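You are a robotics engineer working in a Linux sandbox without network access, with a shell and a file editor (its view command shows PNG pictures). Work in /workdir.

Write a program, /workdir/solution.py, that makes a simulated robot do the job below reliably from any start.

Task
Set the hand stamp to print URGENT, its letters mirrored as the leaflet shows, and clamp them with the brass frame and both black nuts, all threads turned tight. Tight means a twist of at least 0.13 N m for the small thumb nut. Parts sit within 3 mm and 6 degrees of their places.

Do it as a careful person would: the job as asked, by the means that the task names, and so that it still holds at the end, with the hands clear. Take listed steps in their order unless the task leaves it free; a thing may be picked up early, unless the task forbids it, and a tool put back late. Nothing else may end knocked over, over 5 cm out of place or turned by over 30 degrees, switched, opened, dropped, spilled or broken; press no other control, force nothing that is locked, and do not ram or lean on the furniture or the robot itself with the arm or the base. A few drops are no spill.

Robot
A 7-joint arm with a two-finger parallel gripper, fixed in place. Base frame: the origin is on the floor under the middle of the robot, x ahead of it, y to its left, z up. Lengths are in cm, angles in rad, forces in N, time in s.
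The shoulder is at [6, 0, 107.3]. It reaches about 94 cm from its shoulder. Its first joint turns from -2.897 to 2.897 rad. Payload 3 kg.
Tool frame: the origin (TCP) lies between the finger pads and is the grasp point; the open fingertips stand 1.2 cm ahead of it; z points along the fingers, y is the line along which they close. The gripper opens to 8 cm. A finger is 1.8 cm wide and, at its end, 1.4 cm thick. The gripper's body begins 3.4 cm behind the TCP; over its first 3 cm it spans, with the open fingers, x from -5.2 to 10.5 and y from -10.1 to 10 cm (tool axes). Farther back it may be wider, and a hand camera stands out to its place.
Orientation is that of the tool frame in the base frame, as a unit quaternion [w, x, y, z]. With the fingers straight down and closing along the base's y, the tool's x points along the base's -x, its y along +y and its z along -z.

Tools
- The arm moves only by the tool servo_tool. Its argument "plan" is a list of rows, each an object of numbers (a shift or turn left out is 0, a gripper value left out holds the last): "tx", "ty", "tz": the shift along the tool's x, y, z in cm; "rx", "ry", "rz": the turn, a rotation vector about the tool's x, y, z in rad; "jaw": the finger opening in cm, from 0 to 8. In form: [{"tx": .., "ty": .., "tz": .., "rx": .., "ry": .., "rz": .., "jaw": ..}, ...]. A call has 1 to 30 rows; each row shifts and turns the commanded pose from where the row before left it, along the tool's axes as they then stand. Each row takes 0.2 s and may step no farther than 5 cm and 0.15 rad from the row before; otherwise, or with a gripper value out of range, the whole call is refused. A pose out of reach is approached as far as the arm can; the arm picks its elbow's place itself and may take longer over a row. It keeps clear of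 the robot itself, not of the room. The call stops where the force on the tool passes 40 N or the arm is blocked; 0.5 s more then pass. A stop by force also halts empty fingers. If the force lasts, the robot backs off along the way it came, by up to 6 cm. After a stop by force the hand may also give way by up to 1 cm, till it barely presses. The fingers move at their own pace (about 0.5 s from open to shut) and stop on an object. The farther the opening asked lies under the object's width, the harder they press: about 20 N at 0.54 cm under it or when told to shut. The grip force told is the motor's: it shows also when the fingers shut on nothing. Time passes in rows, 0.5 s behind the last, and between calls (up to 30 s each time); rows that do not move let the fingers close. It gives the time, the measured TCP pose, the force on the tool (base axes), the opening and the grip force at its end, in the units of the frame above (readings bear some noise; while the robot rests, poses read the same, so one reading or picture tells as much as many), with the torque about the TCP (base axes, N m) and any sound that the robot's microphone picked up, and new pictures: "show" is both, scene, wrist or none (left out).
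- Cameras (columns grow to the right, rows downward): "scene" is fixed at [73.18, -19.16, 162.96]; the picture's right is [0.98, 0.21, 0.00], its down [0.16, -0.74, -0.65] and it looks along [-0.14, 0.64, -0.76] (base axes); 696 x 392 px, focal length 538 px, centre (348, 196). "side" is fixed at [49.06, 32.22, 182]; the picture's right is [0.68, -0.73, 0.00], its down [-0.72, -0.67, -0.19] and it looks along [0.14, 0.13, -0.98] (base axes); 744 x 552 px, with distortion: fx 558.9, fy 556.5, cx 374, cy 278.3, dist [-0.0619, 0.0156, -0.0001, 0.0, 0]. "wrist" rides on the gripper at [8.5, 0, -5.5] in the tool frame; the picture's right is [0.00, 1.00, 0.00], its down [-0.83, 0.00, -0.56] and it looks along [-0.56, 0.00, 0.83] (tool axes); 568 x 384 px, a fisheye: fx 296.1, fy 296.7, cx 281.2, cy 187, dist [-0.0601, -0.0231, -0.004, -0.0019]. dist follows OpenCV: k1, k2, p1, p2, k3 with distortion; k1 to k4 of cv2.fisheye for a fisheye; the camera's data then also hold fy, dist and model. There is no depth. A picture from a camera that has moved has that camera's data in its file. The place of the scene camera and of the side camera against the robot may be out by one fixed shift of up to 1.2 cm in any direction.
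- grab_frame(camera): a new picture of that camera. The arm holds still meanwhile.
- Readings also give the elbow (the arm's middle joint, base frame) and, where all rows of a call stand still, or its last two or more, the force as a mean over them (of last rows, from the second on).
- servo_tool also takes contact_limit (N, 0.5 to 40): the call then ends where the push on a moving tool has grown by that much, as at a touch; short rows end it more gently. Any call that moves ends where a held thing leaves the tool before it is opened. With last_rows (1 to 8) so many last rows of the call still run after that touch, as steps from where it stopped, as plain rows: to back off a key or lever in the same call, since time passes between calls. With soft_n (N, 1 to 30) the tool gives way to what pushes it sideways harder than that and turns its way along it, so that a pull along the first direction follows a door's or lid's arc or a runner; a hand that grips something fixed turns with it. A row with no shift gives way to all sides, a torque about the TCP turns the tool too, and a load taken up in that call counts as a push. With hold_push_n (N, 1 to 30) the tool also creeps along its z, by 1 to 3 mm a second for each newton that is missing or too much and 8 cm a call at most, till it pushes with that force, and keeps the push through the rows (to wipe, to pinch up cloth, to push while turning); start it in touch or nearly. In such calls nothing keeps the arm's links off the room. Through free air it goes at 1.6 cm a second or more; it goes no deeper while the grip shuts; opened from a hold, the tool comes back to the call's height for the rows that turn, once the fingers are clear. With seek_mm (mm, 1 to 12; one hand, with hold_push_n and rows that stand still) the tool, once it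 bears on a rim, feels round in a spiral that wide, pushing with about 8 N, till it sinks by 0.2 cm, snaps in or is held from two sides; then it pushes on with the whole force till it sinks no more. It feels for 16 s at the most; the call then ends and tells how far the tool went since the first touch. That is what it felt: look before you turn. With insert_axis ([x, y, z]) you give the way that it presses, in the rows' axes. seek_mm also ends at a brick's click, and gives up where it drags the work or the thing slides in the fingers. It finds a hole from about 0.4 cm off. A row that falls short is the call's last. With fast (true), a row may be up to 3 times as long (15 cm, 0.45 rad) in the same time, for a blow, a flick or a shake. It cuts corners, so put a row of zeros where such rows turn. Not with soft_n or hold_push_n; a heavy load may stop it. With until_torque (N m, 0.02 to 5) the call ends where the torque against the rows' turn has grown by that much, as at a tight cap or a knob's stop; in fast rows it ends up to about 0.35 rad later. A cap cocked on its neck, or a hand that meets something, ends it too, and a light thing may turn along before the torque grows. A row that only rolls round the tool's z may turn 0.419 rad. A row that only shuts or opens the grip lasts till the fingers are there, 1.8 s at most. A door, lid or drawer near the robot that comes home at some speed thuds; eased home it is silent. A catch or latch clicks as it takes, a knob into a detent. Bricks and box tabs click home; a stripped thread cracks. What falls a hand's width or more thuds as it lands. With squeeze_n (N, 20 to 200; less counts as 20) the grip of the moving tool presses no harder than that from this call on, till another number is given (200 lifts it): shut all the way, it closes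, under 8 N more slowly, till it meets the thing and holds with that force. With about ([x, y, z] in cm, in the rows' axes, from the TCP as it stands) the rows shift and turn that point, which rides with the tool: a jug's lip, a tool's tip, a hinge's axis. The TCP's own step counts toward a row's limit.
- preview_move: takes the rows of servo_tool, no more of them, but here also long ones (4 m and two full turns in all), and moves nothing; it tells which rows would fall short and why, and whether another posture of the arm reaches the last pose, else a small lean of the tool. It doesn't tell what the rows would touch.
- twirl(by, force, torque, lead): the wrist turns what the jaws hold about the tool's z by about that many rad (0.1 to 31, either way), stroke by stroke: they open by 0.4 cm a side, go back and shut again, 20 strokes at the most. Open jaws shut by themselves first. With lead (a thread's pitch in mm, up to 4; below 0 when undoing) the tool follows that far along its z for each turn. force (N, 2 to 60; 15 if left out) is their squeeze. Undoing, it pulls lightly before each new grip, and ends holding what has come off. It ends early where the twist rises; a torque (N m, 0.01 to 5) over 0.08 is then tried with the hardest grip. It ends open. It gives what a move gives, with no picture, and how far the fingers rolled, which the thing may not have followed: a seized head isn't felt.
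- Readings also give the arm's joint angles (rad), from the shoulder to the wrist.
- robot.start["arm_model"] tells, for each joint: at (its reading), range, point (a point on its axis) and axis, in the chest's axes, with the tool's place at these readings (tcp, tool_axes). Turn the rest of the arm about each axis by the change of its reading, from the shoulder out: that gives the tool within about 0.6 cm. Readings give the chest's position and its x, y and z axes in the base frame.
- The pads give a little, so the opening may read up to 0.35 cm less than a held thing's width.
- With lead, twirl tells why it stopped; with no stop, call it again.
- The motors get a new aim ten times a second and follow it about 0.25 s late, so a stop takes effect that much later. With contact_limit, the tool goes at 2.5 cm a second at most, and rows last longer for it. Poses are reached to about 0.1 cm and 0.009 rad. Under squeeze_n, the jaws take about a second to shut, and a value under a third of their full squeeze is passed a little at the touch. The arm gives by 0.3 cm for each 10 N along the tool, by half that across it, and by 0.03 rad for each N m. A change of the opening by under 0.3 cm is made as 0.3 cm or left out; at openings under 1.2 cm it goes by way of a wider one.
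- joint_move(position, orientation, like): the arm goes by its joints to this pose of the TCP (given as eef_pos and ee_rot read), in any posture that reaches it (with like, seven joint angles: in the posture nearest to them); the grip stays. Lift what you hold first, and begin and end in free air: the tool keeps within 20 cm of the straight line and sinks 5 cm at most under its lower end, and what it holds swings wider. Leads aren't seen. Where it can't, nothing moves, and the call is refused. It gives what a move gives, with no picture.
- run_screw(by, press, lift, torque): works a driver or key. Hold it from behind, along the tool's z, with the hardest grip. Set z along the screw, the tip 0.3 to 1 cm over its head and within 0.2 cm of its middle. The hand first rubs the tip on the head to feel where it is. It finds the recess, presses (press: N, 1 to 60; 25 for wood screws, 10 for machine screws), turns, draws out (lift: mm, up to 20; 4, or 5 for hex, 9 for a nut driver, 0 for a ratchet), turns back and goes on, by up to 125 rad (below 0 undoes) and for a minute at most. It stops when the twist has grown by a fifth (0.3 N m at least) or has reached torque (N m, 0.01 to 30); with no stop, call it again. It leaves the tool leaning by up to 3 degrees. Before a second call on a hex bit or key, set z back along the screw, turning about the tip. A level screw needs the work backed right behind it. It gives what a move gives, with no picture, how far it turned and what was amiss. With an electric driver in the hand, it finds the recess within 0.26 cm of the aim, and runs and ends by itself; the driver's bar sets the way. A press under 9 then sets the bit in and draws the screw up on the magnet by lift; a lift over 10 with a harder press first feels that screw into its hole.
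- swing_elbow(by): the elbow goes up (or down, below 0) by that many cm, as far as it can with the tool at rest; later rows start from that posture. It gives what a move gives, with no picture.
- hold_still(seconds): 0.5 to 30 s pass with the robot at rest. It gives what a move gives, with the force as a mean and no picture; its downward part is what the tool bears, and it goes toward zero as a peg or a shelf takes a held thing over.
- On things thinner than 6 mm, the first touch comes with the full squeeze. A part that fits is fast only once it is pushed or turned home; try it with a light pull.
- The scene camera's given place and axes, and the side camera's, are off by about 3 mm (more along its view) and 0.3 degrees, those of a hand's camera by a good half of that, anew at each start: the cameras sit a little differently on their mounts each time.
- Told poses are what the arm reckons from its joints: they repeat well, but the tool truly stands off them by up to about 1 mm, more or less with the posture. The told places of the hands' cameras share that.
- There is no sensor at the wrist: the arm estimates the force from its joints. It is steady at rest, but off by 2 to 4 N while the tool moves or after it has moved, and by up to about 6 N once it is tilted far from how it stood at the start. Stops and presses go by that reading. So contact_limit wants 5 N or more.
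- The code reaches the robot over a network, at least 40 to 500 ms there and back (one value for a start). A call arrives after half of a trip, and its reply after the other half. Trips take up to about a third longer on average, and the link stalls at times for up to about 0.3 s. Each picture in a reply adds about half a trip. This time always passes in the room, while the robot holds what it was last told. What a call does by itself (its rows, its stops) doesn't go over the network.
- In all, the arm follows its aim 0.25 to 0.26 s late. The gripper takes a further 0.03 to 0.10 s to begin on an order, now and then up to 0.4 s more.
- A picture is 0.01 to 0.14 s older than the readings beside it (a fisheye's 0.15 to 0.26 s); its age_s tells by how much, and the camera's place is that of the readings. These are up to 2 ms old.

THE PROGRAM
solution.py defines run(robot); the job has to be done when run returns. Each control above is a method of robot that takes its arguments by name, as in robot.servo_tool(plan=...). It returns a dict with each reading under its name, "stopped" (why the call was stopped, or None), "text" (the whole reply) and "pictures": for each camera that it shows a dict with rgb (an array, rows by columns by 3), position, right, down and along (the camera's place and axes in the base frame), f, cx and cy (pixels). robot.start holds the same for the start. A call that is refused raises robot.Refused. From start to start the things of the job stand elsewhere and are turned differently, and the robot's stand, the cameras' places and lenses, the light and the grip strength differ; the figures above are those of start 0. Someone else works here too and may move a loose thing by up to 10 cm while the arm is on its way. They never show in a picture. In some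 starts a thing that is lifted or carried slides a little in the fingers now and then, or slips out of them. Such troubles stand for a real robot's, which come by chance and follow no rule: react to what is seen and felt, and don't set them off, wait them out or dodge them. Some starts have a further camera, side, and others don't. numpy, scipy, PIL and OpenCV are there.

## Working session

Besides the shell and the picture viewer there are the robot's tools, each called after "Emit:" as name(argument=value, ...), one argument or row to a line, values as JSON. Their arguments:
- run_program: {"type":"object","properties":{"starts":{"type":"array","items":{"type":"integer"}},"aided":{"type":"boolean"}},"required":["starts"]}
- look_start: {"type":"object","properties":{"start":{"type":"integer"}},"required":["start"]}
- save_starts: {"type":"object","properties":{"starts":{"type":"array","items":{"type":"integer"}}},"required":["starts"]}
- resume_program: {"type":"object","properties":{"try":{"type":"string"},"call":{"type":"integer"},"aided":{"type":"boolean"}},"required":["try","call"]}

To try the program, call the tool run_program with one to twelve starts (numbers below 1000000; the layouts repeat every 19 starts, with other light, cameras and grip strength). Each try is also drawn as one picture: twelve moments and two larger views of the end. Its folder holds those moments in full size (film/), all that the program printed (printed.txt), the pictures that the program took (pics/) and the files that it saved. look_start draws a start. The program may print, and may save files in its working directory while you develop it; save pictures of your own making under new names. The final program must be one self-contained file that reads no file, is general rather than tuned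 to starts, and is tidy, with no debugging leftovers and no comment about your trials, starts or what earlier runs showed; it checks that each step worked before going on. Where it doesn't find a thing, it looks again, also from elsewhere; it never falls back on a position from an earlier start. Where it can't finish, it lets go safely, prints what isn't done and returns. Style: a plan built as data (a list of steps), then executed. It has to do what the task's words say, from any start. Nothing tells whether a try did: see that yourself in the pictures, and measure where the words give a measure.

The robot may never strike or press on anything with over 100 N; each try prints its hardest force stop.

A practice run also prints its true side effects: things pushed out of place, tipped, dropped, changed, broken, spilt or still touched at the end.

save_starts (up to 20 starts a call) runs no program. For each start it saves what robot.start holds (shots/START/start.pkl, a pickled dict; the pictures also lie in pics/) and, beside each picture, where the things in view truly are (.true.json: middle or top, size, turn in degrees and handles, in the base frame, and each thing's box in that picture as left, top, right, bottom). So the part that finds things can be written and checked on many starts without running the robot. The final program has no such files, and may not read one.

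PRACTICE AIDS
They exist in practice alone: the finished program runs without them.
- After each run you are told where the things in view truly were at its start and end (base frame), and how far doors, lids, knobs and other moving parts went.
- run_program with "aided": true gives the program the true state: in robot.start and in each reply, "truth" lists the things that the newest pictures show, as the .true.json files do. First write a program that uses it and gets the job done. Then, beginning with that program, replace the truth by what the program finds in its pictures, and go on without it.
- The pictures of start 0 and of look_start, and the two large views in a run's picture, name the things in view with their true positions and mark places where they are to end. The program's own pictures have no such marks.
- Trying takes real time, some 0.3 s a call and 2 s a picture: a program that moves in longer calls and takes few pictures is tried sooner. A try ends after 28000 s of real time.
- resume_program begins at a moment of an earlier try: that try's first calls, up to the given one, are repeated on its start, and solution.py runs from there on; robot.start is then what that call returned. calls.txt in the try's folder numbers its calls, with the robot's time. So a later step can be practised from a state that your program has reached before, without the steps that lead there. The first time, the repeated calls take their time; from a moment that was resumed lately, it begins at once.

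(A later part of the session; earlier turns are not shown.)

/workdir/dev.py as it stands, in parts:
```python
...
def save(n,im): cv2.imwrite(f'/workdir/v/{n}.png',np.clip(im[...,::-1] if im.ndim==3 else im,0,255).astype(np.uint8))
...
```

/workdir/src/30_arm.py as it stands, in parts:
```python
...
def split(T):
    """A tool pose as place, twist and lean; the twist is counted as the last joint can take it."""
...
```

```bash
cd /workdir; cp -r src src_bak12; cat src/[0-9]*.py > solution.py; cp solution.py final_v4.py; python3 -c "import solution"; awk 'length>120' solution.py; diff final_v3.py final_v4.py
```

```text
517a518
> STUD_TIP = Outline([circle(0.2, count=32)], STUD_HEIGHT, 'wood', -1)
591a593
>     cocked: bool = False    # a nut hangs askew on a stud's tip; its pose is then a level one round its middle
781a784,791
> def find_cocked(view, home, least_share):
>     """The pose of a nut that hangs cocked on a stud's tip, or None."""
>     guesses = (home @ pose(turn=put(at(yaw=k * np.pi / 4), (0, 0.5, 0))) for k in range(8))
>     fits = [fit(NUT.outlines, T, [view], (0.3, 0.3, 0.2, 0.2, 0.2, 0), (10, 5, 3, 2)) for T in guesses]
>     T, share = max(fits, key=lambda f: f[1])
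>     return T if share > least_share and tilt_of(T) > 20 * DEG else None
> 
> 
1063a1074,1078
> def is_aloft(point):
>     """Whether a point lies up on the holder and not on the table."""
>     return point[2] > TABLE + HOLDER_HEIGHT / 2
> 
> 
1075c1090,1091
<         self.looked = None      # and the pose that its picture gave when it was taken
---
>         self.taken = None       # that pose when it was taken,
>         self.looked = None      # and the pose that its picture gave then
1135a1152,1155
>         # A nut that is astray on the holder would be in the way of the other one.
>         if kind is NUT and bench.loose(NUT) and NUT in bench.leads and is_aloft(bench.leads[NUT]):
>             if view := self.survey(bench.leads.pop(NUT)):
>                 bench.scan_holder(view, NUT)
1191c1211
<         if not kind.upright:
---
>         if not kind.upright and not part.cocked:
1205c1225
<         if not -0.5 < self.arm.gap - grip.width < (1.5 if any(grip.skew) or kind.upright else 0.3):
---
>         if not -0.5 < self.arm.gap - grip.width < (1.5 if any(grip.skew) or kind.upright or part.cocked else 0.3):
1208c1228
<         self.held = inv(self.arm.pose) @ grip.turned(seen)
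---
>         self.held = self.taken = inv(self.arm.pose) @ grip.turned(seen)
1227c1247,1248
<         now = self.fit_held(view, self.held if self.looked is None else self.looked)
---
>         # A small part's distance is hard to see; fits from the same guess err alike, so their difference holds.
>         now = self.fit_held(view, self.held if self.part.kind is FRAME else self.taken)
1229c1250
<             self.held = self.looked = now
---
>             self.held = now
1231c1252
<             self.held, self.looked = now @ inv(self.looked) @ self.held, now
---
>             self.held = now @ inv(self.looked) @ self.taken
1358c1379
<                 elif kind.name in LETTERS and part.pose[2, 3] > TABLE + HOLDER_HEIGHT / 2:
---
>                 elif kind is not FRAME and is_aloft(part.pose[:3, 3]):
1470a1492,1493
>         if kind is NUT and (cocked := find_cocked(view, self.on_holder(home), max(0.65, share + 0.2))) is not None:
>             return [self.bench.local(cocked)]
1492c1515,1518
<         part.pose = self.on_holder(level(P, FRAME_THICKNESS) if part.upside_down else P)
---
>         part.cocked = part.kind is NUT and tilt_of(P) > 20 * DEG
>         if part.upside_down or part.cocked:
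>             P = level(P @ at(z=NUT_HEIGHT / 2), FRAME_THICKNESS if part.upside_down else P[2, 3])
>         part.pose = self.on_holder(P)
1555a1582,1587
>     def find_stud(self, side, view):
>         """Where a stud stands, in the holder's frame; its tip tells that better than the frame, which has play."""
>         view = view.behind(NUT.boxes(self.arm.pose @ self.held))
>         T, share = fit([STUD_TIP], self.on_holder(at(side * STUD_X)), [view], (0.15, 0.15, 0, 0, 0, 0))
>         return self.bench.local(T) if share > 0.4 else at(side * STUD_X)
> 
1564,1565c1596,1598
<         self.follow_frame(self.hover(raised(home, 1.9), home))
<         self.sink(raised(home, 0.55), 1.15, 0.36, step=0.08)
---
>         view = self.hover(raised(home, 1.9), home)
>         self.follow_frame(view)
>         self.sink(raised(self.find_stud(side, view), NUT_LEVELS[1] + 0.55), 1.15, 0.36, step=0.08)
```

Emit:
run_program(
  starts=[600,601,602,603,604,605,606,607,608,609,610,611],
)

```text
start 600: the program ran to its end; ended at 918 s after 401 calls; force stops 0; side effects: none; picture: runs/096_start600/film.png
truly, at the start (base frame, cm): letter u block middle [50.4, 16.3, 75.2], turned 124.0 degrees; letter r block middle [49.8, 41.1, 75.2], turned 80.0 degrees; letter g block middle [59.9, 2.3, 75.2], turned -99.0 degrees; letter e block middle [39.0, 41.4, 75.2], turned 108.0 degrees; letter n block middle [39.9, 18.0, 75.2], turned -120.0 degrees; letter t block middle [62.9, 5.5, 75.2], turned 95.0 degrees; brass frame middle [56.5, 21.3, 75.6], turned -59.0 degrees; small thumb nut middle [46.9, 18.3, 74.5], turned -58.0 degrees; small thumb nut middle [62.2, 26.5, 74.5], turned -47.0 degrees; frame rest middle [56.5, 21.3, 74.7], turned -59.0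 degrees; letter c block middle [46.7, 32.5, 75.2], turned -49.0 degrees; letter f block middle [37.3, 31.3, 75.2], turned -39.0 degrees; stamp holder middle [62.2, 36.1, 79.5], turned -45.0 degrees
truly, at the end (base frame, cm): letter u block middle [65.4, 32.9, 82.6], turned -45.0 degrees; letter r block middle [64.1, 34.1, 82.6], turned -45.0 degrees; letter g block middle [62.9, 35.4, 82.6], turned -45.0 degrees; letter e block middle [61.7, 36.6, 82.6], turned -45.0 degrees; letter n block middle [60.4, 37.9, 82.6], turned -45.0 degrees; letter t block middle [59.2, 39.2, 82.6], turned -45.0 degrees; brass frame middle [62.3, 35.9, 82.4], turned -45.0 degrees; small thumb nut middle [67.9, 30.3, 83.1], turned -90.0 degrees; small thumb nut middle [56.6, 41.7, 83.1], turned -76.0 degrees; stamp holder middle [62.3, 36.0, 79.5], turned -45.0 degrees; stamp leaflet middle [75.8, 49.6, 87.3], turned -59.0 degrees; letter c block middle [46.7, 32.5, 75.2], turned -49.0 degrees; frame rest middle [56.5, 21.3, 74.7], turned -59.0 degrees; letter f block middle [37.3, 31.3, 75.2], turned -39.0 degrees; red tape gun middle [30.1, 56.1, 76.9], turned 55.0 degrees; sender label middle [85.2, 13.4, 80.5], turned 45.0 degrees
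truly, parts that move: white carton right wall turns from 90 (shut) to 0 (open) degrees: 2 at the start, 2 to 2 on the way, 2 at the end
The nut stands still in the hardest grip and bears 0.21 N m.
The nut stands still in the hardest grip and bears 0.30 N m.
The stamp is set to URGENT and clamped.

start 601: the program ran to its end; ended at 827 s after 404 calls; force stops 0; side effects: none; picture: runs/096_start601/film.png
truly, at the start (base frame, cm): letter u block middle [61.6, 31.4, 75.2], turned -162.0 degrees; letter r block middle [44.7, 33.4, 75.2], turned 27.0 degrees; letter g block middle [56.3, 34.2, 75.2], turned 151.0 degrees; letter e block middle [50.0, 41.2, 75.2], turned -14.0 degrees; letter n block middle [28.2, 45.9, 75.2], turned -122.0 degrees; letter t block middle [40.2, 31.5, 75.2], turned -32.0 degrees; brass frame middle [56.7, 25.5, 75.6], turned -45.0 degrees; small thumb nut middle [40.4, 38.7, 74.5], turned 101.0 degrees; small thumb nut middle [47.1, 58.5, 74.5], turned -119.0 degrees; frame rest middle [56.7, 25.5, 74.7], turned -45.0 degrees; letter c block middle [43.2, 43.1, 75.2], turned -49.0 degrees; stamp holder middle [58.7, 46.7, 79.5], turned -45.0 degrees; letter f block middle [33.8, 41.9, 75.2], turned -39.0 degrees
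truly, at the end (base frame, cm): letter u block middle [61.8, 43.7, 82.6], turned -45.0 degrees; letter r block middle [60.5, 44.9, 82.6], turned -45.0 degrees; letter g block middle [59.3, 46.2, 82.6], turned -45.0 degrees; letter e block middle [58.1, 47.4, 82.6], turned -45.0 degrees; letter n block middle [56.8, 48.6, 82.6], turned -45.0 degrees; letter t block middle [55.6, 49.9, 82.6], turned -45.0 degrees; brass frame middle [58.7, 46.7, 82.4], turned -45.0 degrees; small thumb nut middle [64.3, 41.1, 83.1], turned 59.0 degrees; small thumb nut middle [53.0, 52.4, 83.1], turned -160.0 degrees; stamp holder middle [58.7, 46.7, 79.5], turned -45.0 degrees; letter c block middle [43.2, 43.1, 75.2], turned -49.0 degrees; stamp leaflet middle [74.2, 64.3, 87.3], turned -37.0 degrees; frame rest middle [56.7, 25.5, 74.7], turned -45.0 degrees; letter f block middle [33.8, 41.9, 75.2], turned -39.0 degrees; sender label middle [81.7, 24.0, 80.5], turned 45.0 degrees; green seal middle [85.3, 19.6, 80.6], turned -45.0 degrees
truly, parts that move: white carton right bottom flap turns from 90 (shut) to 0 (open) degrees: -0 at the start, -0 to -0 on the way, -0 at the end; white carton right wall turns from 90 (shut) to 0 (open) degrees: 2 at the start, 2 to 2 on the way, 2 at the end; white carton right top flap turns from 90 (shut) to 0 (open) degrees: -0 at the start, -0 to -0 on the way, -0 at the end
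The nut stands still in the hardest grip and bears 0.39 N m.
The nut stands still in the hardest grip and bears 0.54 N m.
The stamp is set to URGENT and clamped.

start 602: the program ran to its end; ended at 1004 s after 477 calls; force stops 0; side effects: none; picture: runs/096_start602/film.png
truly, at the start (base frame, cm): letter u block middle [58.5, 42.0, 75.2], turned 32.0 degrees; letter r block middle [82.2, 25.0, 75.2], turned 113.0 degrees; letter g block middle [64.8, 33.2, 75.2], turned 82.0 degrees; letter e block middle [53.3, 46.6, 75.2], turned 83.0 degrees; letter n block middle [48.0, 29.0, 75.2], turned -25.0 degrees; letter t block middle [60.1, 49.0, 75.2], turned -2.0 degrees; brass frame middle [73.2, 21.6, 75.6], turned -45.0 degrees; small thumb nut middle [57.3, 21.2, 74.5], turned 52.0 degrees; small thumb nut middle [72.1, 11.3, 74.5], turned -80.0 degrees; letter f block middle [47.9, 34.8, 75.2], turned -39.0 degrees; letter c block middle [57.3, 36.0, 75.2], turned -49.0 degrees; stamp holder middle [72.8, 39.6, 79.5], turned -45.0 degrees; red tape gun middle [40.7, 59.6, 76.9], turned 55.0 degrees; frame rest middle [73.2, 21.6, 74.7], turned -45.0 degrees
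truly, at the end (base frame, cm): letter u block middle [76.0, 36.5, 82.6], turned -45.0 degrees; letter r block middle [74.8, 37.8, 82.6], turned -45.0 degrees; letter g block middle [73.5, 39.0, 82.6], turned -45.0 degrees; letter e block middle [72.3, 40.2, 82.6], turned -45.0 degrees; letter n block middle [71.1, 41.5, 82.6], turned -45.0 degrees; letter t block middle [69.8, 42.8, 82.6], turned -45.0 degrees; brass frame middle [73.0, 39.6, 82.4], turned -45.0 degrees; small thumb nut middle [67.3, 45.3, 83.1], turned 1.0 degrees; small thumb nut middle [78.6, 33.9, 83.1], turned -95.0 degrees; stamp holder middle [72.9, 39.6, 79.5], turned -45.0 degrees; letter c block middle [57.3, 36.0, 75.2], turned -49.0 degrees; stamp leaflet middle [85.5, 48.7, 87.3], turned -47.0 degrees; letter f block middle [47.9, 34.8, 75.2], turned -39.0 degrees; frame rest middle [73.2, 21.6, 74.7], turned -45.0 degrees; red tape gun middle [40.7, 59.6, 76.9], turned 55.0 degrees; sender label middle [95.8, 16.9, 80.5], turned 45.0 degrees
truly, parts that move: white carton right top flap turns from 90 (shut) to 0 (open) degrees: -0 at the start, -0 to -0 on the way, -0 at the end; white carton right bottom flap turns from 90 (shut) to 0 (open) degrees: -0 at the start, -0 to -0 on the way, -0 at the end; white carton right wall turns from 90 (shut) to 0 (open) degrees: 2 at the start, 2 to 2 on the way, 2 at the end
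The nut stands still in the hardest grip and bears 0.47 N m.
The nut stands still in the hardest grip and bears 0.21 N m.
The stamp is set to URGENT and clamped.

start 603: the program ran to its end; ended at 808 s after 404 calls; force stops 0; side effects: none; picture: runs/096_start603/film.png
truly, at the start (base frame, cm): letter u block middle [40.2, 49.4, 75.2], turned -45.0 degrees; letter r block middle [48.9, 55.3, 75.2], turned 110.0 degrees; letter g block middle [53.8, 46.2, 75.2], turned 75.0 degrees; letter e block middle [58.4, 22.7, 75.2], turned -180.0 degrees; letter n block middle [57.1, 61.0, 75.2], turned 104.0 degrees; letter t block middle [46.5, 45.8, 75.2], turned -80.0 degrees; brass frame middle [67.2, 26.8, 75.6], turned -49.0 degrees; small thumb nut middle [48.1, 31.0, 74.5], turned -11.0 degrees; small thumb nut middle [67.2, 12.7, 74.5], turned 39.0 degrees
truly, at the end (base frame, cm): letter u block middle [72.4, 40.1, 82.6], turned -45.0 degrees; letter r block middle [71.1, 41.3, 82.6], turned -45.0 degrees; letter g block middle [69.9, 42.6, 82.6], turned -45.0 degrees; letter e block middle [68.7, 43.8, 82.6], turned -45.0 degrees; letter n block middle [67.4, 45.1, 82.6], turned 135.0 degrees; letter t block middle [66.2, 46.4, 82.6], turned -45.0 degrees; brass frame middle [69.4, 43.2, 82.4], turned -45.0 degrees; small thumb nut middle [63.6, 48.9, 83.1], turned -49.0 degrees; small thumb nut middle [74.9, 37.5, 83.1], turned 13.0 degrees; stamp holder middle [69.3, 43.2, 79.5], turned -45.0 degrees; frame rest middle [67.2, 26.8, 74.7], turned -49.0 degrees; letter c block middle [53.8, 39.5, 75.2], turned -49.0 degrees; stamp leaflet middle [79.5, 65.8, 87.3], turned -36.0 degrees; letter f block middle [44.4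, 38.3, 75.2], turned -39.0 degrees; sender label middle [92.3, 20.4, 80.5], turned 45.0 degrees; green seal middle [95.9, 16.0, 80.6], turned -45.0 degrees
truly, parts that move: kraft envelope blank left flap turns from 180 (shut) to 0 (open) degrees: 21.1 at the start, 21.1 to 21.1 on the way, 21.1 at the end; white carton right bottom flap turns from 90 (shut) to 0 (open) degrees: -0 at the start, -0 to -0 on the way, -0 at the end; white carton right wall turns from 90 (shut) to 0 (open) degrees: 2 at the start, 2 to 2 on the way, 2 at the end; white carton right top flap turns from 90 (shut) to 0 (open) degrees: -0 at the start, -0 to -0 on the way, -0 at the end
The nut stands still in the hardest grip and bears 0.32 N m.
The nut stands still in the hardest grip and bears 0.28 N m.
The stamp is set to URGENT and clamped.

start 604: the program ran to its end; ended at 854 s after 416 calls; force stops 0; side effects: none; picture: runs/096_start604/film.png
truly, at the start (base frame, cm): letter u block middle [41.9, 50.9, 75.2], turned -51.0 degrees; letter r block middle [55.9, 39.4, 75.2], turned -116.0 degrees; letter g block middle [44.3, 44.0, 75.2], turned 84.0 degrees; letter e block middle [47.3, 47.7, 75.2], turned -15.0 degrees; letter n block middle [57.5, 11.4, 75.2], turned 89.0 degrees; letter t block middle [32.7, 42.0, 75.2], turned -69.0 degrees; brass frame middle [55.1, 24.1, 75.6], turned -46.0 degrees; small thumb nut middle [69.0, 21.0, 74.5], turned -1.0 degrees; small thumb nut middle [44.7, 31.2, 74.5], turned -121.0 degrees; letter f block middle [37.3, 38.3, 75.2], turned -39.0 degrees; red tape gun middle [30.1, 63.1, 76.9], turned 55.0 degrees; letter c block middle [46.7, 39.5, 75.2], turned -49.0 degrees
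truly, at the end (base frame, cm): letter u block middle [65.3, 40.1, 82.6], turned -45.0 degrees; letter r block middle [64.0, 41.3, 82.6], turned -45.0 degrees; letter g block middle [62.8, 42.6, 82.6], turned -45.0 degrees; letter e block middle [61.6, 43.9, 82.6], turned -45.0 degrees; letter n block middle [60.3, 45.1, 82.6], turned 135.0 degrees; letter t block middle [59.1, 46.4, 82.6], turned -45.0 degrees; brass frame middle [62.3, 43.2, 82.4], turned -45.0 degrees; small thumb nut middle [67.9, 37.5, 83.1], turned -58.0 degrees; small thumb nut middle [56.6, 48.9, 83.1], turned -160.0 degrees; stamp holder middle [62.2, 43.2, 79.5], turned -45.0 degrees; stamp leaflet middle [71.8, 56.4, 87.3], turned -50.0 degrees; letter c block middle [46.7, 39.5, 75.2], turned -49.0 degrees; frame rest middle [55.1, 24.1, 74.7], turned -46.0 degrees; letter f block middle [37.3, 38.3, 75.2], turned -39.0 degrees; sender label middle [85.2, 20.4, 80.5], turned 45.0 degrees; green seal middle [88.8, 16.0, 80.6], turned -45.0 degrees
truly, parts that move: white carton right wall turns from 90 (shut) to 0 (open) degrees: 2 at the start, 2 to 2 on the way, 2 at the end; white carton right bottom flap turns from 90 (shut) to 0 (open) degrees: -0 at the start, -0 to -0 on the way, -0 at the end
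set the letter U: stopped in row 16: the held thing left the tool; the commanded pose is now the measured one
The nut stands still in the hardest grip and bears 0.27 N m.
The nut stands still in the hardest grip and bears 0.33 N m.
The stamp is set to URGENT and clamped.

start 605: the program ran to its end; ended at 761 s after 383 calls; force stops 0; side effects: none; picture: runs/096_start605/film.png
truly, at the start (base frame, cm): letter u block middle [41.7, 33.5, 75.2], turned 128.0 degrees; letter r block middle [45.2, 64.0, 75.2], turned -49.0 degrees; letter g block middle [53.8, 26.9, 75.2], turned 35.0 degrees; letter e block middle [53.4, 16.9, 75.2], turned 142.0 degrees; letter n block middle [41.8, 67.5, 75.2], turned 75.0 degrees; letter t block middle [35.1, 49.1, 75.2], turned -12.0 degrees; brass frame middle [54.7, 34.7, 75.6], turned -43.0 degrees; small thumb nut middle [45.3, 30.7, 74.5], turned 73.0 degrees; small thumb nut middle [46.0, 46.3, 74.5], turned 109.0 degrees; frame rest middle [54.7, 34.7, 74.7], turned -43.0 degrees; letter c block middle [39.7, 46.6, 75.2], turned -49.0 degrees; stamp holder middle [55.2, 50.2, 79.5], turned -45.0 degrees; postcard middle [69.3, 11.3, 75.4], turned -45.0 degrees; letter f block middle [30.3, 45.4, 75.2], turned -39.0 degrees
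truly, at the end (base frame, cm): letter u block middle [58.3, 47.2, 82.6], turned -45.0 degrees; letter r block middle [57.0, 48.4, 82.6], turned -45.0 degrees; letter g block middle [55.8, 49.7, 82.6], turned -45.0 degrees; letter e block middle [54.6, 50.9, 82.6], turned -45.0 degrees; letter n block middle [53.3, 52.1, 82.6], turned 135.0 degrees; letter t block middle [52.0, 53.4, 82.6], turned -45.0 degrees; brass frame middle [55.2, 50.2, 82.4], turned -45.0 degrees; small thumb nut middle [60.8, 44.6, 83.1], turned 41.0 degrees; small thumb nut middle [49.5, 55.9, 83.1], turned 81.0 degrees; stamp holder middle [55.1, 50.3, 79.5], turned -45.0 degrees; frame rest middle [54.7, 34.7, 74.7], turned -43.0 degrees; letter c block middle [39.7, 46.6, 75.2], turned -49.0 degrees; stamp leaflet middle [62.5, 75.2, 87.3], turned -43.0 degrees; letter f block middle [30.3, 45.4, 75.2], turned -39.0 degrees; sender label middle [78.1, 27.5, 80.5], turned 45.0 degrees; green seal middle [81.8, 23.1, 80.6], turned -45.0 degrees
truly, parts that move: white carton right top flap turns from 90 (shut) to 0 (open) degrees: -0 at the start, -0 to -0 on the way, -0 at the end; white carton right wall turns from 90 (shut) to 0 (open) degrees: 2 at the start, 2 to 2 on the way, 2 at the end; white carton right bottom flap turns from 90 (shut) to 0 (open) degrees: -0 at the start, -0 to -0 on the way, -0 at the end; white carton back top flap turns from 90 (shut) to 0 (open) degrees: 0 at the start, 0 to 0 on the way, 0 at the end
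set the letter T: stopped in row 7: the held thing left the tool; the commanded pose is now the measured one
The nut stands still in the hardest grip and bears 0.17 N m.
The nut stands still in the hardest grip and bears 0.22 N m.
The stamp is set to URGENT and clamped.

start 606: the program ran to its end; ended at 1338 s after 542 calls; force stops 0; side effects: none; picture: runs/096_start606/film.png
truly, at the start (base frame, cm): letter u block middle [53.2, 57.1, 75.2], turned -2.0 degrees; letter r block middle [57.1, 54.3, 75.2], turned -46.0 degrees; letter g block middle [59.9, 34.5, 75.2], turned 89.0 degrees; letter e block middle [75.6, 36.6, 75.2], turned 51.0 degrees; letter n block middle [67.3, 25.3, 75.2], turned -36.0 degrees; letter t block middle [53.9, 38.4, 75.2], turned -32.0 degrees; brass frame middle [73.0, 28.5, 75.6], turned -41.0 degrees; small thumb nut middle [66.4, 45.4, 74.5], turned 90.0 degrees; small thumb nut middle [72.1, 19.9, 74.5], turned -157.0 degrees
truly, at the end (base frame, cm): letter u block middle [79.4, 47.1, 82.6], turned -45.0 degrees; letter r block middle [78.2, 48.3, 82.6], turned -45.0 degrees; letter g block middle [76.9, 49.6, 82.6], turned -45.0 degrees; letter e block middle [75.7, 50.8, 82.6], turned -45.0 degrees; letter n block middle [74.5, 52.1, 82.6], turned 135.0 degrees; letter t block middle [73.2, 53.3, 82.6], turned -45.0 degrees; brass frame middle [76.4, 50.1, 82.4], turned -45.0 degrees; small thumb nut middle [70.8, 55.9, 83.1], turned 57.0 degrees; small thumb nut middle [82.0, 44.5, 83.1], turned -180.0 degrees; stamp holder middle [76.4, 50.2, 79.5], turned -45.0 degrees; letter c block middle [60.9, 46.6, 75.2], turned -49.0 degrees; stamp leaflet middle [88.7, 59.9, 87.3],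 turned -50.0 degrees; letter f block middle [51.5, 45.4, 75.2], turned -39.0 degrees; frame rest middle [73.0, 28.5, 74.7], turned -41.0 degrees; red tape gun middle [44.2, 70.2, 76.9], turned 55.0 degrees; sender label middle [99.3, 27.5, 80.5], turned 45.0 degrees
truly, parts that move: kraft envelope blank left flap turns from 180 (shut) to 0 (open) degrees: 21.1 at the start, 21.1 to 21.1 on the way, 21.1 at the end; white carton right wall turns from 90 (shut) to 0 (open) degrees: 2 at the start, 2 to 2 on the way, 2 at the end; white carton right bottom flap turns from 90 (shut) to 0 (open) degrees: -0 at the start, -0 to -0 on the way, -0 at the end
The nut stands still in the hardest grip and bears 0.25 N m.
The nut stands still in the hardest grip and bears 0.27 N m.
The stamp is set to URGENT and clamped.

start 607: the program ran to its end; ended at 824 s after 393 calls; force stops 0; side effects: none; picture: runs/096_start607/film.png
truly, at the start (base frame, cm): letter u block middle [44.3, 43.5, 75.2], turned 71.0 degrees; letter r block middle [57.2, 28.0, 75.2], turned 54.0 degrees; letter g block middle [31.7, 28.2, 75.2], turned -161.0 degrees; letter e block middle [51.5, 11.2, 75.2], turned 27.0 degrees; letter n block middle [31.6, 42.8, 75.2], turned -130.0 degrees; letter t block middle [63.1, 24.6, 75.2], turned -31.0 degrees; brass frame middle [57.4, 20.0, 75.6], turned -45.0 degrees; small thumb nut middle [50.7, 17.2, 74.5], turned -165.0 degrees; small thumb nut middle [38.3, 27.0, 74.5], turned 21.0 degrees; red tape gun middle [26.5, 59.6, 76.9], turned 55.0 degrees; white carton right bottom flap middle [3.5, 68.6, 74.4], turned to -0.0 degrees (shut 90.0, open 0.0); white carton back bottom flap middle [0.8, 70.8, 75.1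], turned to 0.0 degrees (shut 90.0, open 0.0)
truly, at the end (base frame, cm): letter u block middle [61.8, 36.4, 82.6], turned -45.0 degrees; letter r block middle [60.6, 37.7, 82.6], turned -46.0 degrees; letter g block middle [59.3, 38.9, 82.6], turned -45.0 degrees; letter e block middle [58.1, 40.2, 82.6], turned -46.0 degrees; letter n block middle [56.9, 41.4, 82.6], turned -46.0 degrees; letter t block middle [55.6, 42.7, 82.6], turned -46.0 degrees; brass frame middle [58.8, 39.5, 82.4], turned -46.0 degrees; small thumb nut middle [53.1, 45.3, 83.1], turned 155.0 degrees; small thumb nut middle [64.3, 33.9, 83.1], turned -19.0 degrees; stamp holder middle [58.7, 39.6, 79.5], turned -45.0 degrees; stamp leaflet middle [71.8, 52.7, 87.3], turned -58.0 degrees; letter c block middle [43.2, 36.0, 75.2], turned -49.0 degrees; frame rest middle [57.4, 20.0, 74.7], turned -45.0 degrees; letter f block middle [33.8, 34.8, 75.2], turned -39.0 degrees; red tape gun middle [26.5, 59.6, 76.9], turned 55.0 degrees; sender label middle [81.7, 16.9, 80.5], turned 45.0 degrees
truly, parts that move: white carton right bottom flap turns from 90 (shut) to 0 (open) degrees: -0 at the start, -0 to -0 on the way, -0 at the end; white carton back bottom flap turns from 90 (shut) to 0 (open) degrees: 0 at the start, 0 to 0 on the way, 0 at the end; white carton right wall turns from 90 (shut) to 0 (open) degrees: 2 at the start, 2 to 2 on the way, 2 at the end
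The nut stands still in the hardest grip and bears 0.25 N m.
The nut stands still in the hardest grip and bears 0.29 N m.
The stamp is set to URGENT and clamped.

start 608: the program ran to its end; ended at 1298 s after 521 calls; force stops 0; side effects: none; picture: runs/096_start608/film.png
truly, at the start (base frame, cm): letter u block middle [65.1, 45.1, 75.2], turned 155.0 degrees; letter r block middle [45.9, 49.6, 75.2], turned 140.0 degrees; letter g block middle [55.5, 48.9, 75.2], turned 40.0 degrees; letter e block middle [63.8, 28.1, 75.2], turned 162.0 degrees; letter n block middle [59.7, 36.6, 75.2], turned 71.0 degrees; letter t block middle [67.2, 35.5, 75.2], turned -169.0 degrees; brass frame middle [79.7, 33.0, 75.6], turned -50.0 degrees; small thumb nut middle [72.3, 43.6, 74.5], turned 110.0 degrees; small thumb nut middle [68.0, 26.3, 74.5], turned 72.0 degrees; letter f block middle [51.5, 45.4, 75.2], turned -39.0 degrees; letter c block middle [60.9, 46.6, 75.2], turned -49.0 degrees
truly, at the end (base frame, cm): letter u block middle [79.4, 47.0, 82.6], turned -45.0 degrees; letter r block middle [78.2, 48.3, 82.6], turned -45.0 degrees; letter g block middle [76.9, 49.6, 82.6], turned -45.0 degrees; letter e block middle [75.7, 50.8, 82.6], turned -45.0 degrees; letter n block middle [74.5, 52.1, 82.6], turned 135.0 degrees; letter t block middle [73.2, 53.3, 82.6], turned -45.0 degrees; brass frame middle [76.4, 50.1, 82.4], turned -45.0 degrees; small thumb nut middle [70.8, 55.9, 83.1], turned 70.0 degrees; small thumb nut middle [82.0, 44.5, 83.1], turned 31.0 degrees; stamp holder middle [76.4, 50.2, 79.5], turned -45.0 degrees; letter c block middle [60.9, 46.6, 75.2], turned -49.0 degrees; letter f block middle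 [51.5, 45.4, 75.2], turned -39.0 degrees; frame rest middle [79.7, 33.0, 74.7], turned -50.0 degrees; stamp leaflet middle [90.9, 71.1, 87.3], turned -53.0 degrees; red tape gun middle [44.2, 70.2, 76.9], turned 55.0 degrees; sender label middle [99.3, 27.5, 80.5], turned 45.0 degrees
truly, parts that move: white carton right bottom flap turns from 90 (shut) to 0 (open) degrees: -0 at the start, -0 to -0 on the way, -0 at the end; white carton right wall turns from 90 (shut) to 0 (open) degrees: 2 at the start, 2 to 2 on the way, 2 at the end
The nut stands still in the hardest grip and bears 0.39 N m.
The nut stands still in the hardest grip and bears 0.26 N m.
The stamp is set to URGENT and clamped.

start 609: the program ran to its end; ended at 917 s after 400 calls; force stops 0; side effects: none; picture: runs/096_start609/film.png
truly, at the start (base frame, cm): letter u block middle [32.4, 51.9, 75.2], turned 103.0 degrees; letter r block middle [54.9, 23.4, 75.2], turned 63.0 degrees; letter g block middle [69.1, 30.1, 75.2], turned -14.0 degrees; letter e block middle [50.2, 28.5, 75.2], turned -24.0 degrees; letter n block middle [48.4, 24.4, 75.2], turned -145.0 degrees; letter t block middle [31.0, 44.8, 75.2], turned -143.0 degrees; brass frame middle [59.6, 29.5, 75.6], turned -34.0 degrees; small thumb nut middle [46.7, 36.7, 74.5], turned -86.0 degrees; small thumb nut middle [41.9, 27.6, 74.5], turned 112.0 degrees
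truly, at the end (base frame, cm): letter u block middle [61.7, 43.6, 82.6], turned -45.0 degrees; letter r block middle [60.4, 44.8, 82.6], turned -46.0 degrees; letter g block middle [59.2, 46.1, 82.6], turned -45.0 degrees; letter e block middle [58.0, 47.4, 82.6], turned -45.0 degrees; letter n block middle [56.7, 48.6, 82.6], turned 135.0 degrees; letter t block middle [55.5, 49.9, 82.6], turned -45.0 degrees; brass frame middle [58.6, 46.7, 82.4], turned -46.0 degrees; small thumb nut middle [64.3, 41.0, 83.1], turned -116.0 degrees; small thumb nut middle [53.0, 52.4, 83.1], turned 81.0 degrees; stamp holder middle [58.7, 46.7, 79.5], turned -45.0 degrees; stamp leaflet middle [70.4, 57.4, 87.3], turned -39.0 degrees; frame rest middle [59.6, 29.5, 74.7], turned -34.0 degrees; letter c block middle [43.2, 43.1, 75.2], turned -49.0 degrees; letter f block middle [33.8, 41.9, 75.2], turned -39.0 degrees; sender label middle [81.7, 24.0, 80.5], turned 45.0 degrees; green seal middle [85.3, 19.6, 80.6], turned -45.0 degrees
truly, parts that move: white carton right bottom flap turns from 90 (shut) to 0 (open) degrees: -0 at the start, -0 to -0 on the way, -0 at the end; white carton right wall turns from 90 (shut) to 0 (open) degrees: 2 at the start, 2 to 2 on the way, 2 at the end
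set the letter G: stopped in row 19: the held thing left the tool; the commanded pose is now the measured one
The nut stands still in the hardest grip and bears 0.20 N m.
The nut stands still in the hardest grip and bears 0.21 N m.
The stamp is set to URGENT and clamped.

start 610: the program ran to its end; ended at 1092 s after 434 calls; force stops 0; side effects: none; picture: runs/096_start610/film.png
truly, at the start (base frame, cm): letter u block middle [9.8, 49.6, 75.2], turned -52.0 degrees; letter r block middle [23.7, 36.6, 75.2], turned -73.0 degrees; letter g block middle [36.5, 50.0, 75.2], turned 35.0 degrees; letter e block middle [20.7, 46.1, 75.2], turned -178.0 degrees; letter n block middle [18.5, 61.9, 75.2], turned -126.0 degrees; letter t block middle [35.8, 34.1, 75.2], turned -145.0 degrees; brass frame middle [38.6, 41.3, 75.6], turned 7.0 degrees; small thumb nut middle [25.4, 52.5, 74.5], turned 33.0 degrees; small thumb nut middle [51.9, 55.9, 74.5], turned 137.0 degrees; letter c block middle [25.1, 46.0, 75.2], turned -4.0 degrees; letter f block middle [19.3, 38.5, 75.2], turned 6.0 degrees; stamp holder middle [33.5, 59.5, 79.5], turned 0.0 degrees; frame rest middle [38.6, 41.3, 74.7], turned 7.0 degrees
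truly, at the end (base frame, cm): letter u block middle [38.0, 59.4, 82.6], turned 0.0 degrees; letter r block middle [36.2, 59.4, 82.6], turned 0.0 degrees; letter g block middle [34.4, 59.4, 82.6], turned 0.0 degrees; letter e block middle [32.7, 59.5, 82.6], turned 0.0 degrees; letter n block middle [31.0, 59.5, 82.6], turned 180.0 degrees; letter t block middle [29.2, 59.5, 82.6], turned 0.0 degrees; brass frame middle [33.6, 59.4, 82.4], turned 0.0 degrees; small thumb nut middle [25.6, 59.5, 83.1], turned 19.0 degrees; small thumb nut middle [41.6, 59.4, 83.1], turned 122.0 degrees; stamp holder middle [33.6, 59.5, 79.5], turned 0.0 degrees; stamp leaflet middle [32.8, 80.8, 87.3], turned -8.0 degrees; letter c block middle [25.1, 46.0, 75.2], turned -4.0 degrees; frame rest middle [38.6, 41.3, 74.7], turned 7.0 degrees; letter f block middle [19.3, 38.5, 75.2], turned 6.0 degrees; sender label middle [65.8, 59.7, 80.5], turned 90.0 degrees; red tape gun middle [-3.4, 50.9, 76.9], turned 100.0 degrees
truly, parts that move: white carton right wall turns from 90 (shut) to 0 (open) degrees: 2 at the start, 2 to 2 on the way, 2 at the end; white carton right top flap turns from 90 (shut) to 0 (open) degrees: -0 at the start, -0 to -0 on the way, -0 at the end
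The nut stands still in the hardest grip and bears 0.22 N m.
The nut stands still in the hardest grip and bears 0.18 N m.
The stamp is set to URGENT and clamped.

start 611: the program ran to its end; ended at 948 s after 407 calls; force stops 0; side effects: none; picture: runs/096_start611/film.png
truly, at the start (base frame, cm): letter u block middle [41.9, 26.9, 75.2], turned -97.0 degrees; letter r block middle [48.6, 46.9, 75.2], turned -99.0 degrees; letter g block middle [80.9, 29.7, 75.2], turned 158.0 degrees; letter e block middle [54.9, 33.2, 75.2], turned 152.0 degrees; letter n block middle [51.1, 52.4, 75.2], turned 58.0 degrees; letter t block middle [31.9, 36.2, 75.2], turned 139.0 degrees; brass frame middle [64.2, 19.1, 75.6], turned -74.0 degrees; small thumb nut middle [45.9, 34.1, 74.5], turned 104.0 degrees; small thumb nut middle [56.6, 13.8, 74.5], turned 113.0 degrees; letter f block middle [40.9, 34.8, 75.2], turned -39.0 degrees; red tape gun middle [33.6, 59.6, 76.9], turned 55.0 degrees; letter c block middle [50.3, 36.0, 75.2], turned -49.0 degrees; white carton right bottom flap middle [10.6, 68.6, 74.4], turned to -0.0 degrees (shut 90.0, open 0.0); white carton back bottom flap middle [7.9, 70.8, 75.1], turned to 0.0 degrees (shut 90.0, open 0.0); white carton right wall middle [16.6, 74.6, 74.4], turned to 2.0 degrees (shut 90.0, open 0.0)
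truly, at the end (base frame, cm): letter u block middle [68.9, 36.4, 82.6], turned -45.0 degrees; letter r block middle [67.6, 37.6, 82.6], turned -45.0 degrees; letter g block middle [66.4, 38.9, 82.6], turned -45.0 degrees; letter e block middle [65.2, 40.1, 82.6], turned -45.0 degrees; letter n block middle [64.0, 41.4, 82.6], turned 135.0 degrees; letter t block middle [62.7, 42.7, 82.6], turned -45.0 degrees; brass frame middle [65.8, 39.5, 82.4], turned -45.0 degrees; small thumb nut middle [60.2, 45.3, 83.1], turned 60.0 degrees; small thumb nut middle [71.4, 33.9, 83.1], turned 67.0 degrees; stamp holder middle [65.8, 39.6, 79.5], turned -45.0 degrees; letter c block middle [50.3, 36.0, 75.2], turned -49.0 degrees; frame rest middle [64.2, 19.1, 74.7], turned -74.0 degrees; stamp leaflet middle [80.0, 62.7, 87.3], turned -42.0 degrees; letter f block middle [40.9, 34.8, 75.2], turned -39.0 degrees; sender label middle [88.7, 16.9, 80.5], turned 45.0 degrees; green seal middle [92.4, 12.5, 80.6], turned -45.0 degrees
truly, parts that move: white carton right bottom flap turns from 90 (shut) to 0 (open) degrees: -0 at the start, -0 to -0 on the way, -0 at the end; white carton back bottom flap turns from 90 (shut) to 0 (open) degrees: 0 at the start, 0 to 0 on the way, 0 at the end; white carton right wall turns from 90 (shut) to 0 (open) degrees: 2 at the start, 2 to 2 on the way, 2 at the end; white carton right top flap turns from 90 (shut) to 0 (open) degrees: -0 at the start, -0 to -0 on the way, -0 at the end
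The nut stands still in the hardest grip and bears 0.42 N m.
The nut stands still in the hardest grip and bears 0.38 N m.
The stamp is set to URGENT and clamped.
```

```bash
cd /workdir; python3 - <<'E'
from PIL import Image, ImageDraw
import glob
im=Image.new('RGB',(420*4,284*3))
for i,d in enumerate(sorted(glob.glob('runs/096_*'))):
    p=max(glob.glob(d+'/pics/*_wrist.png'),key=lambda s:int(s.split('/')[-1].split('_')[0]))
    q=Image.open(p).convert('RGB').resize((420,284)); ImageDraw.Draw(q).text((3,3),d[-3:],fill=(255,255,0)); im.paste(q,((i%4)*420,(i//4)*284))
im.save('/tmp/a.png')
E
```

```text
(no output)
```

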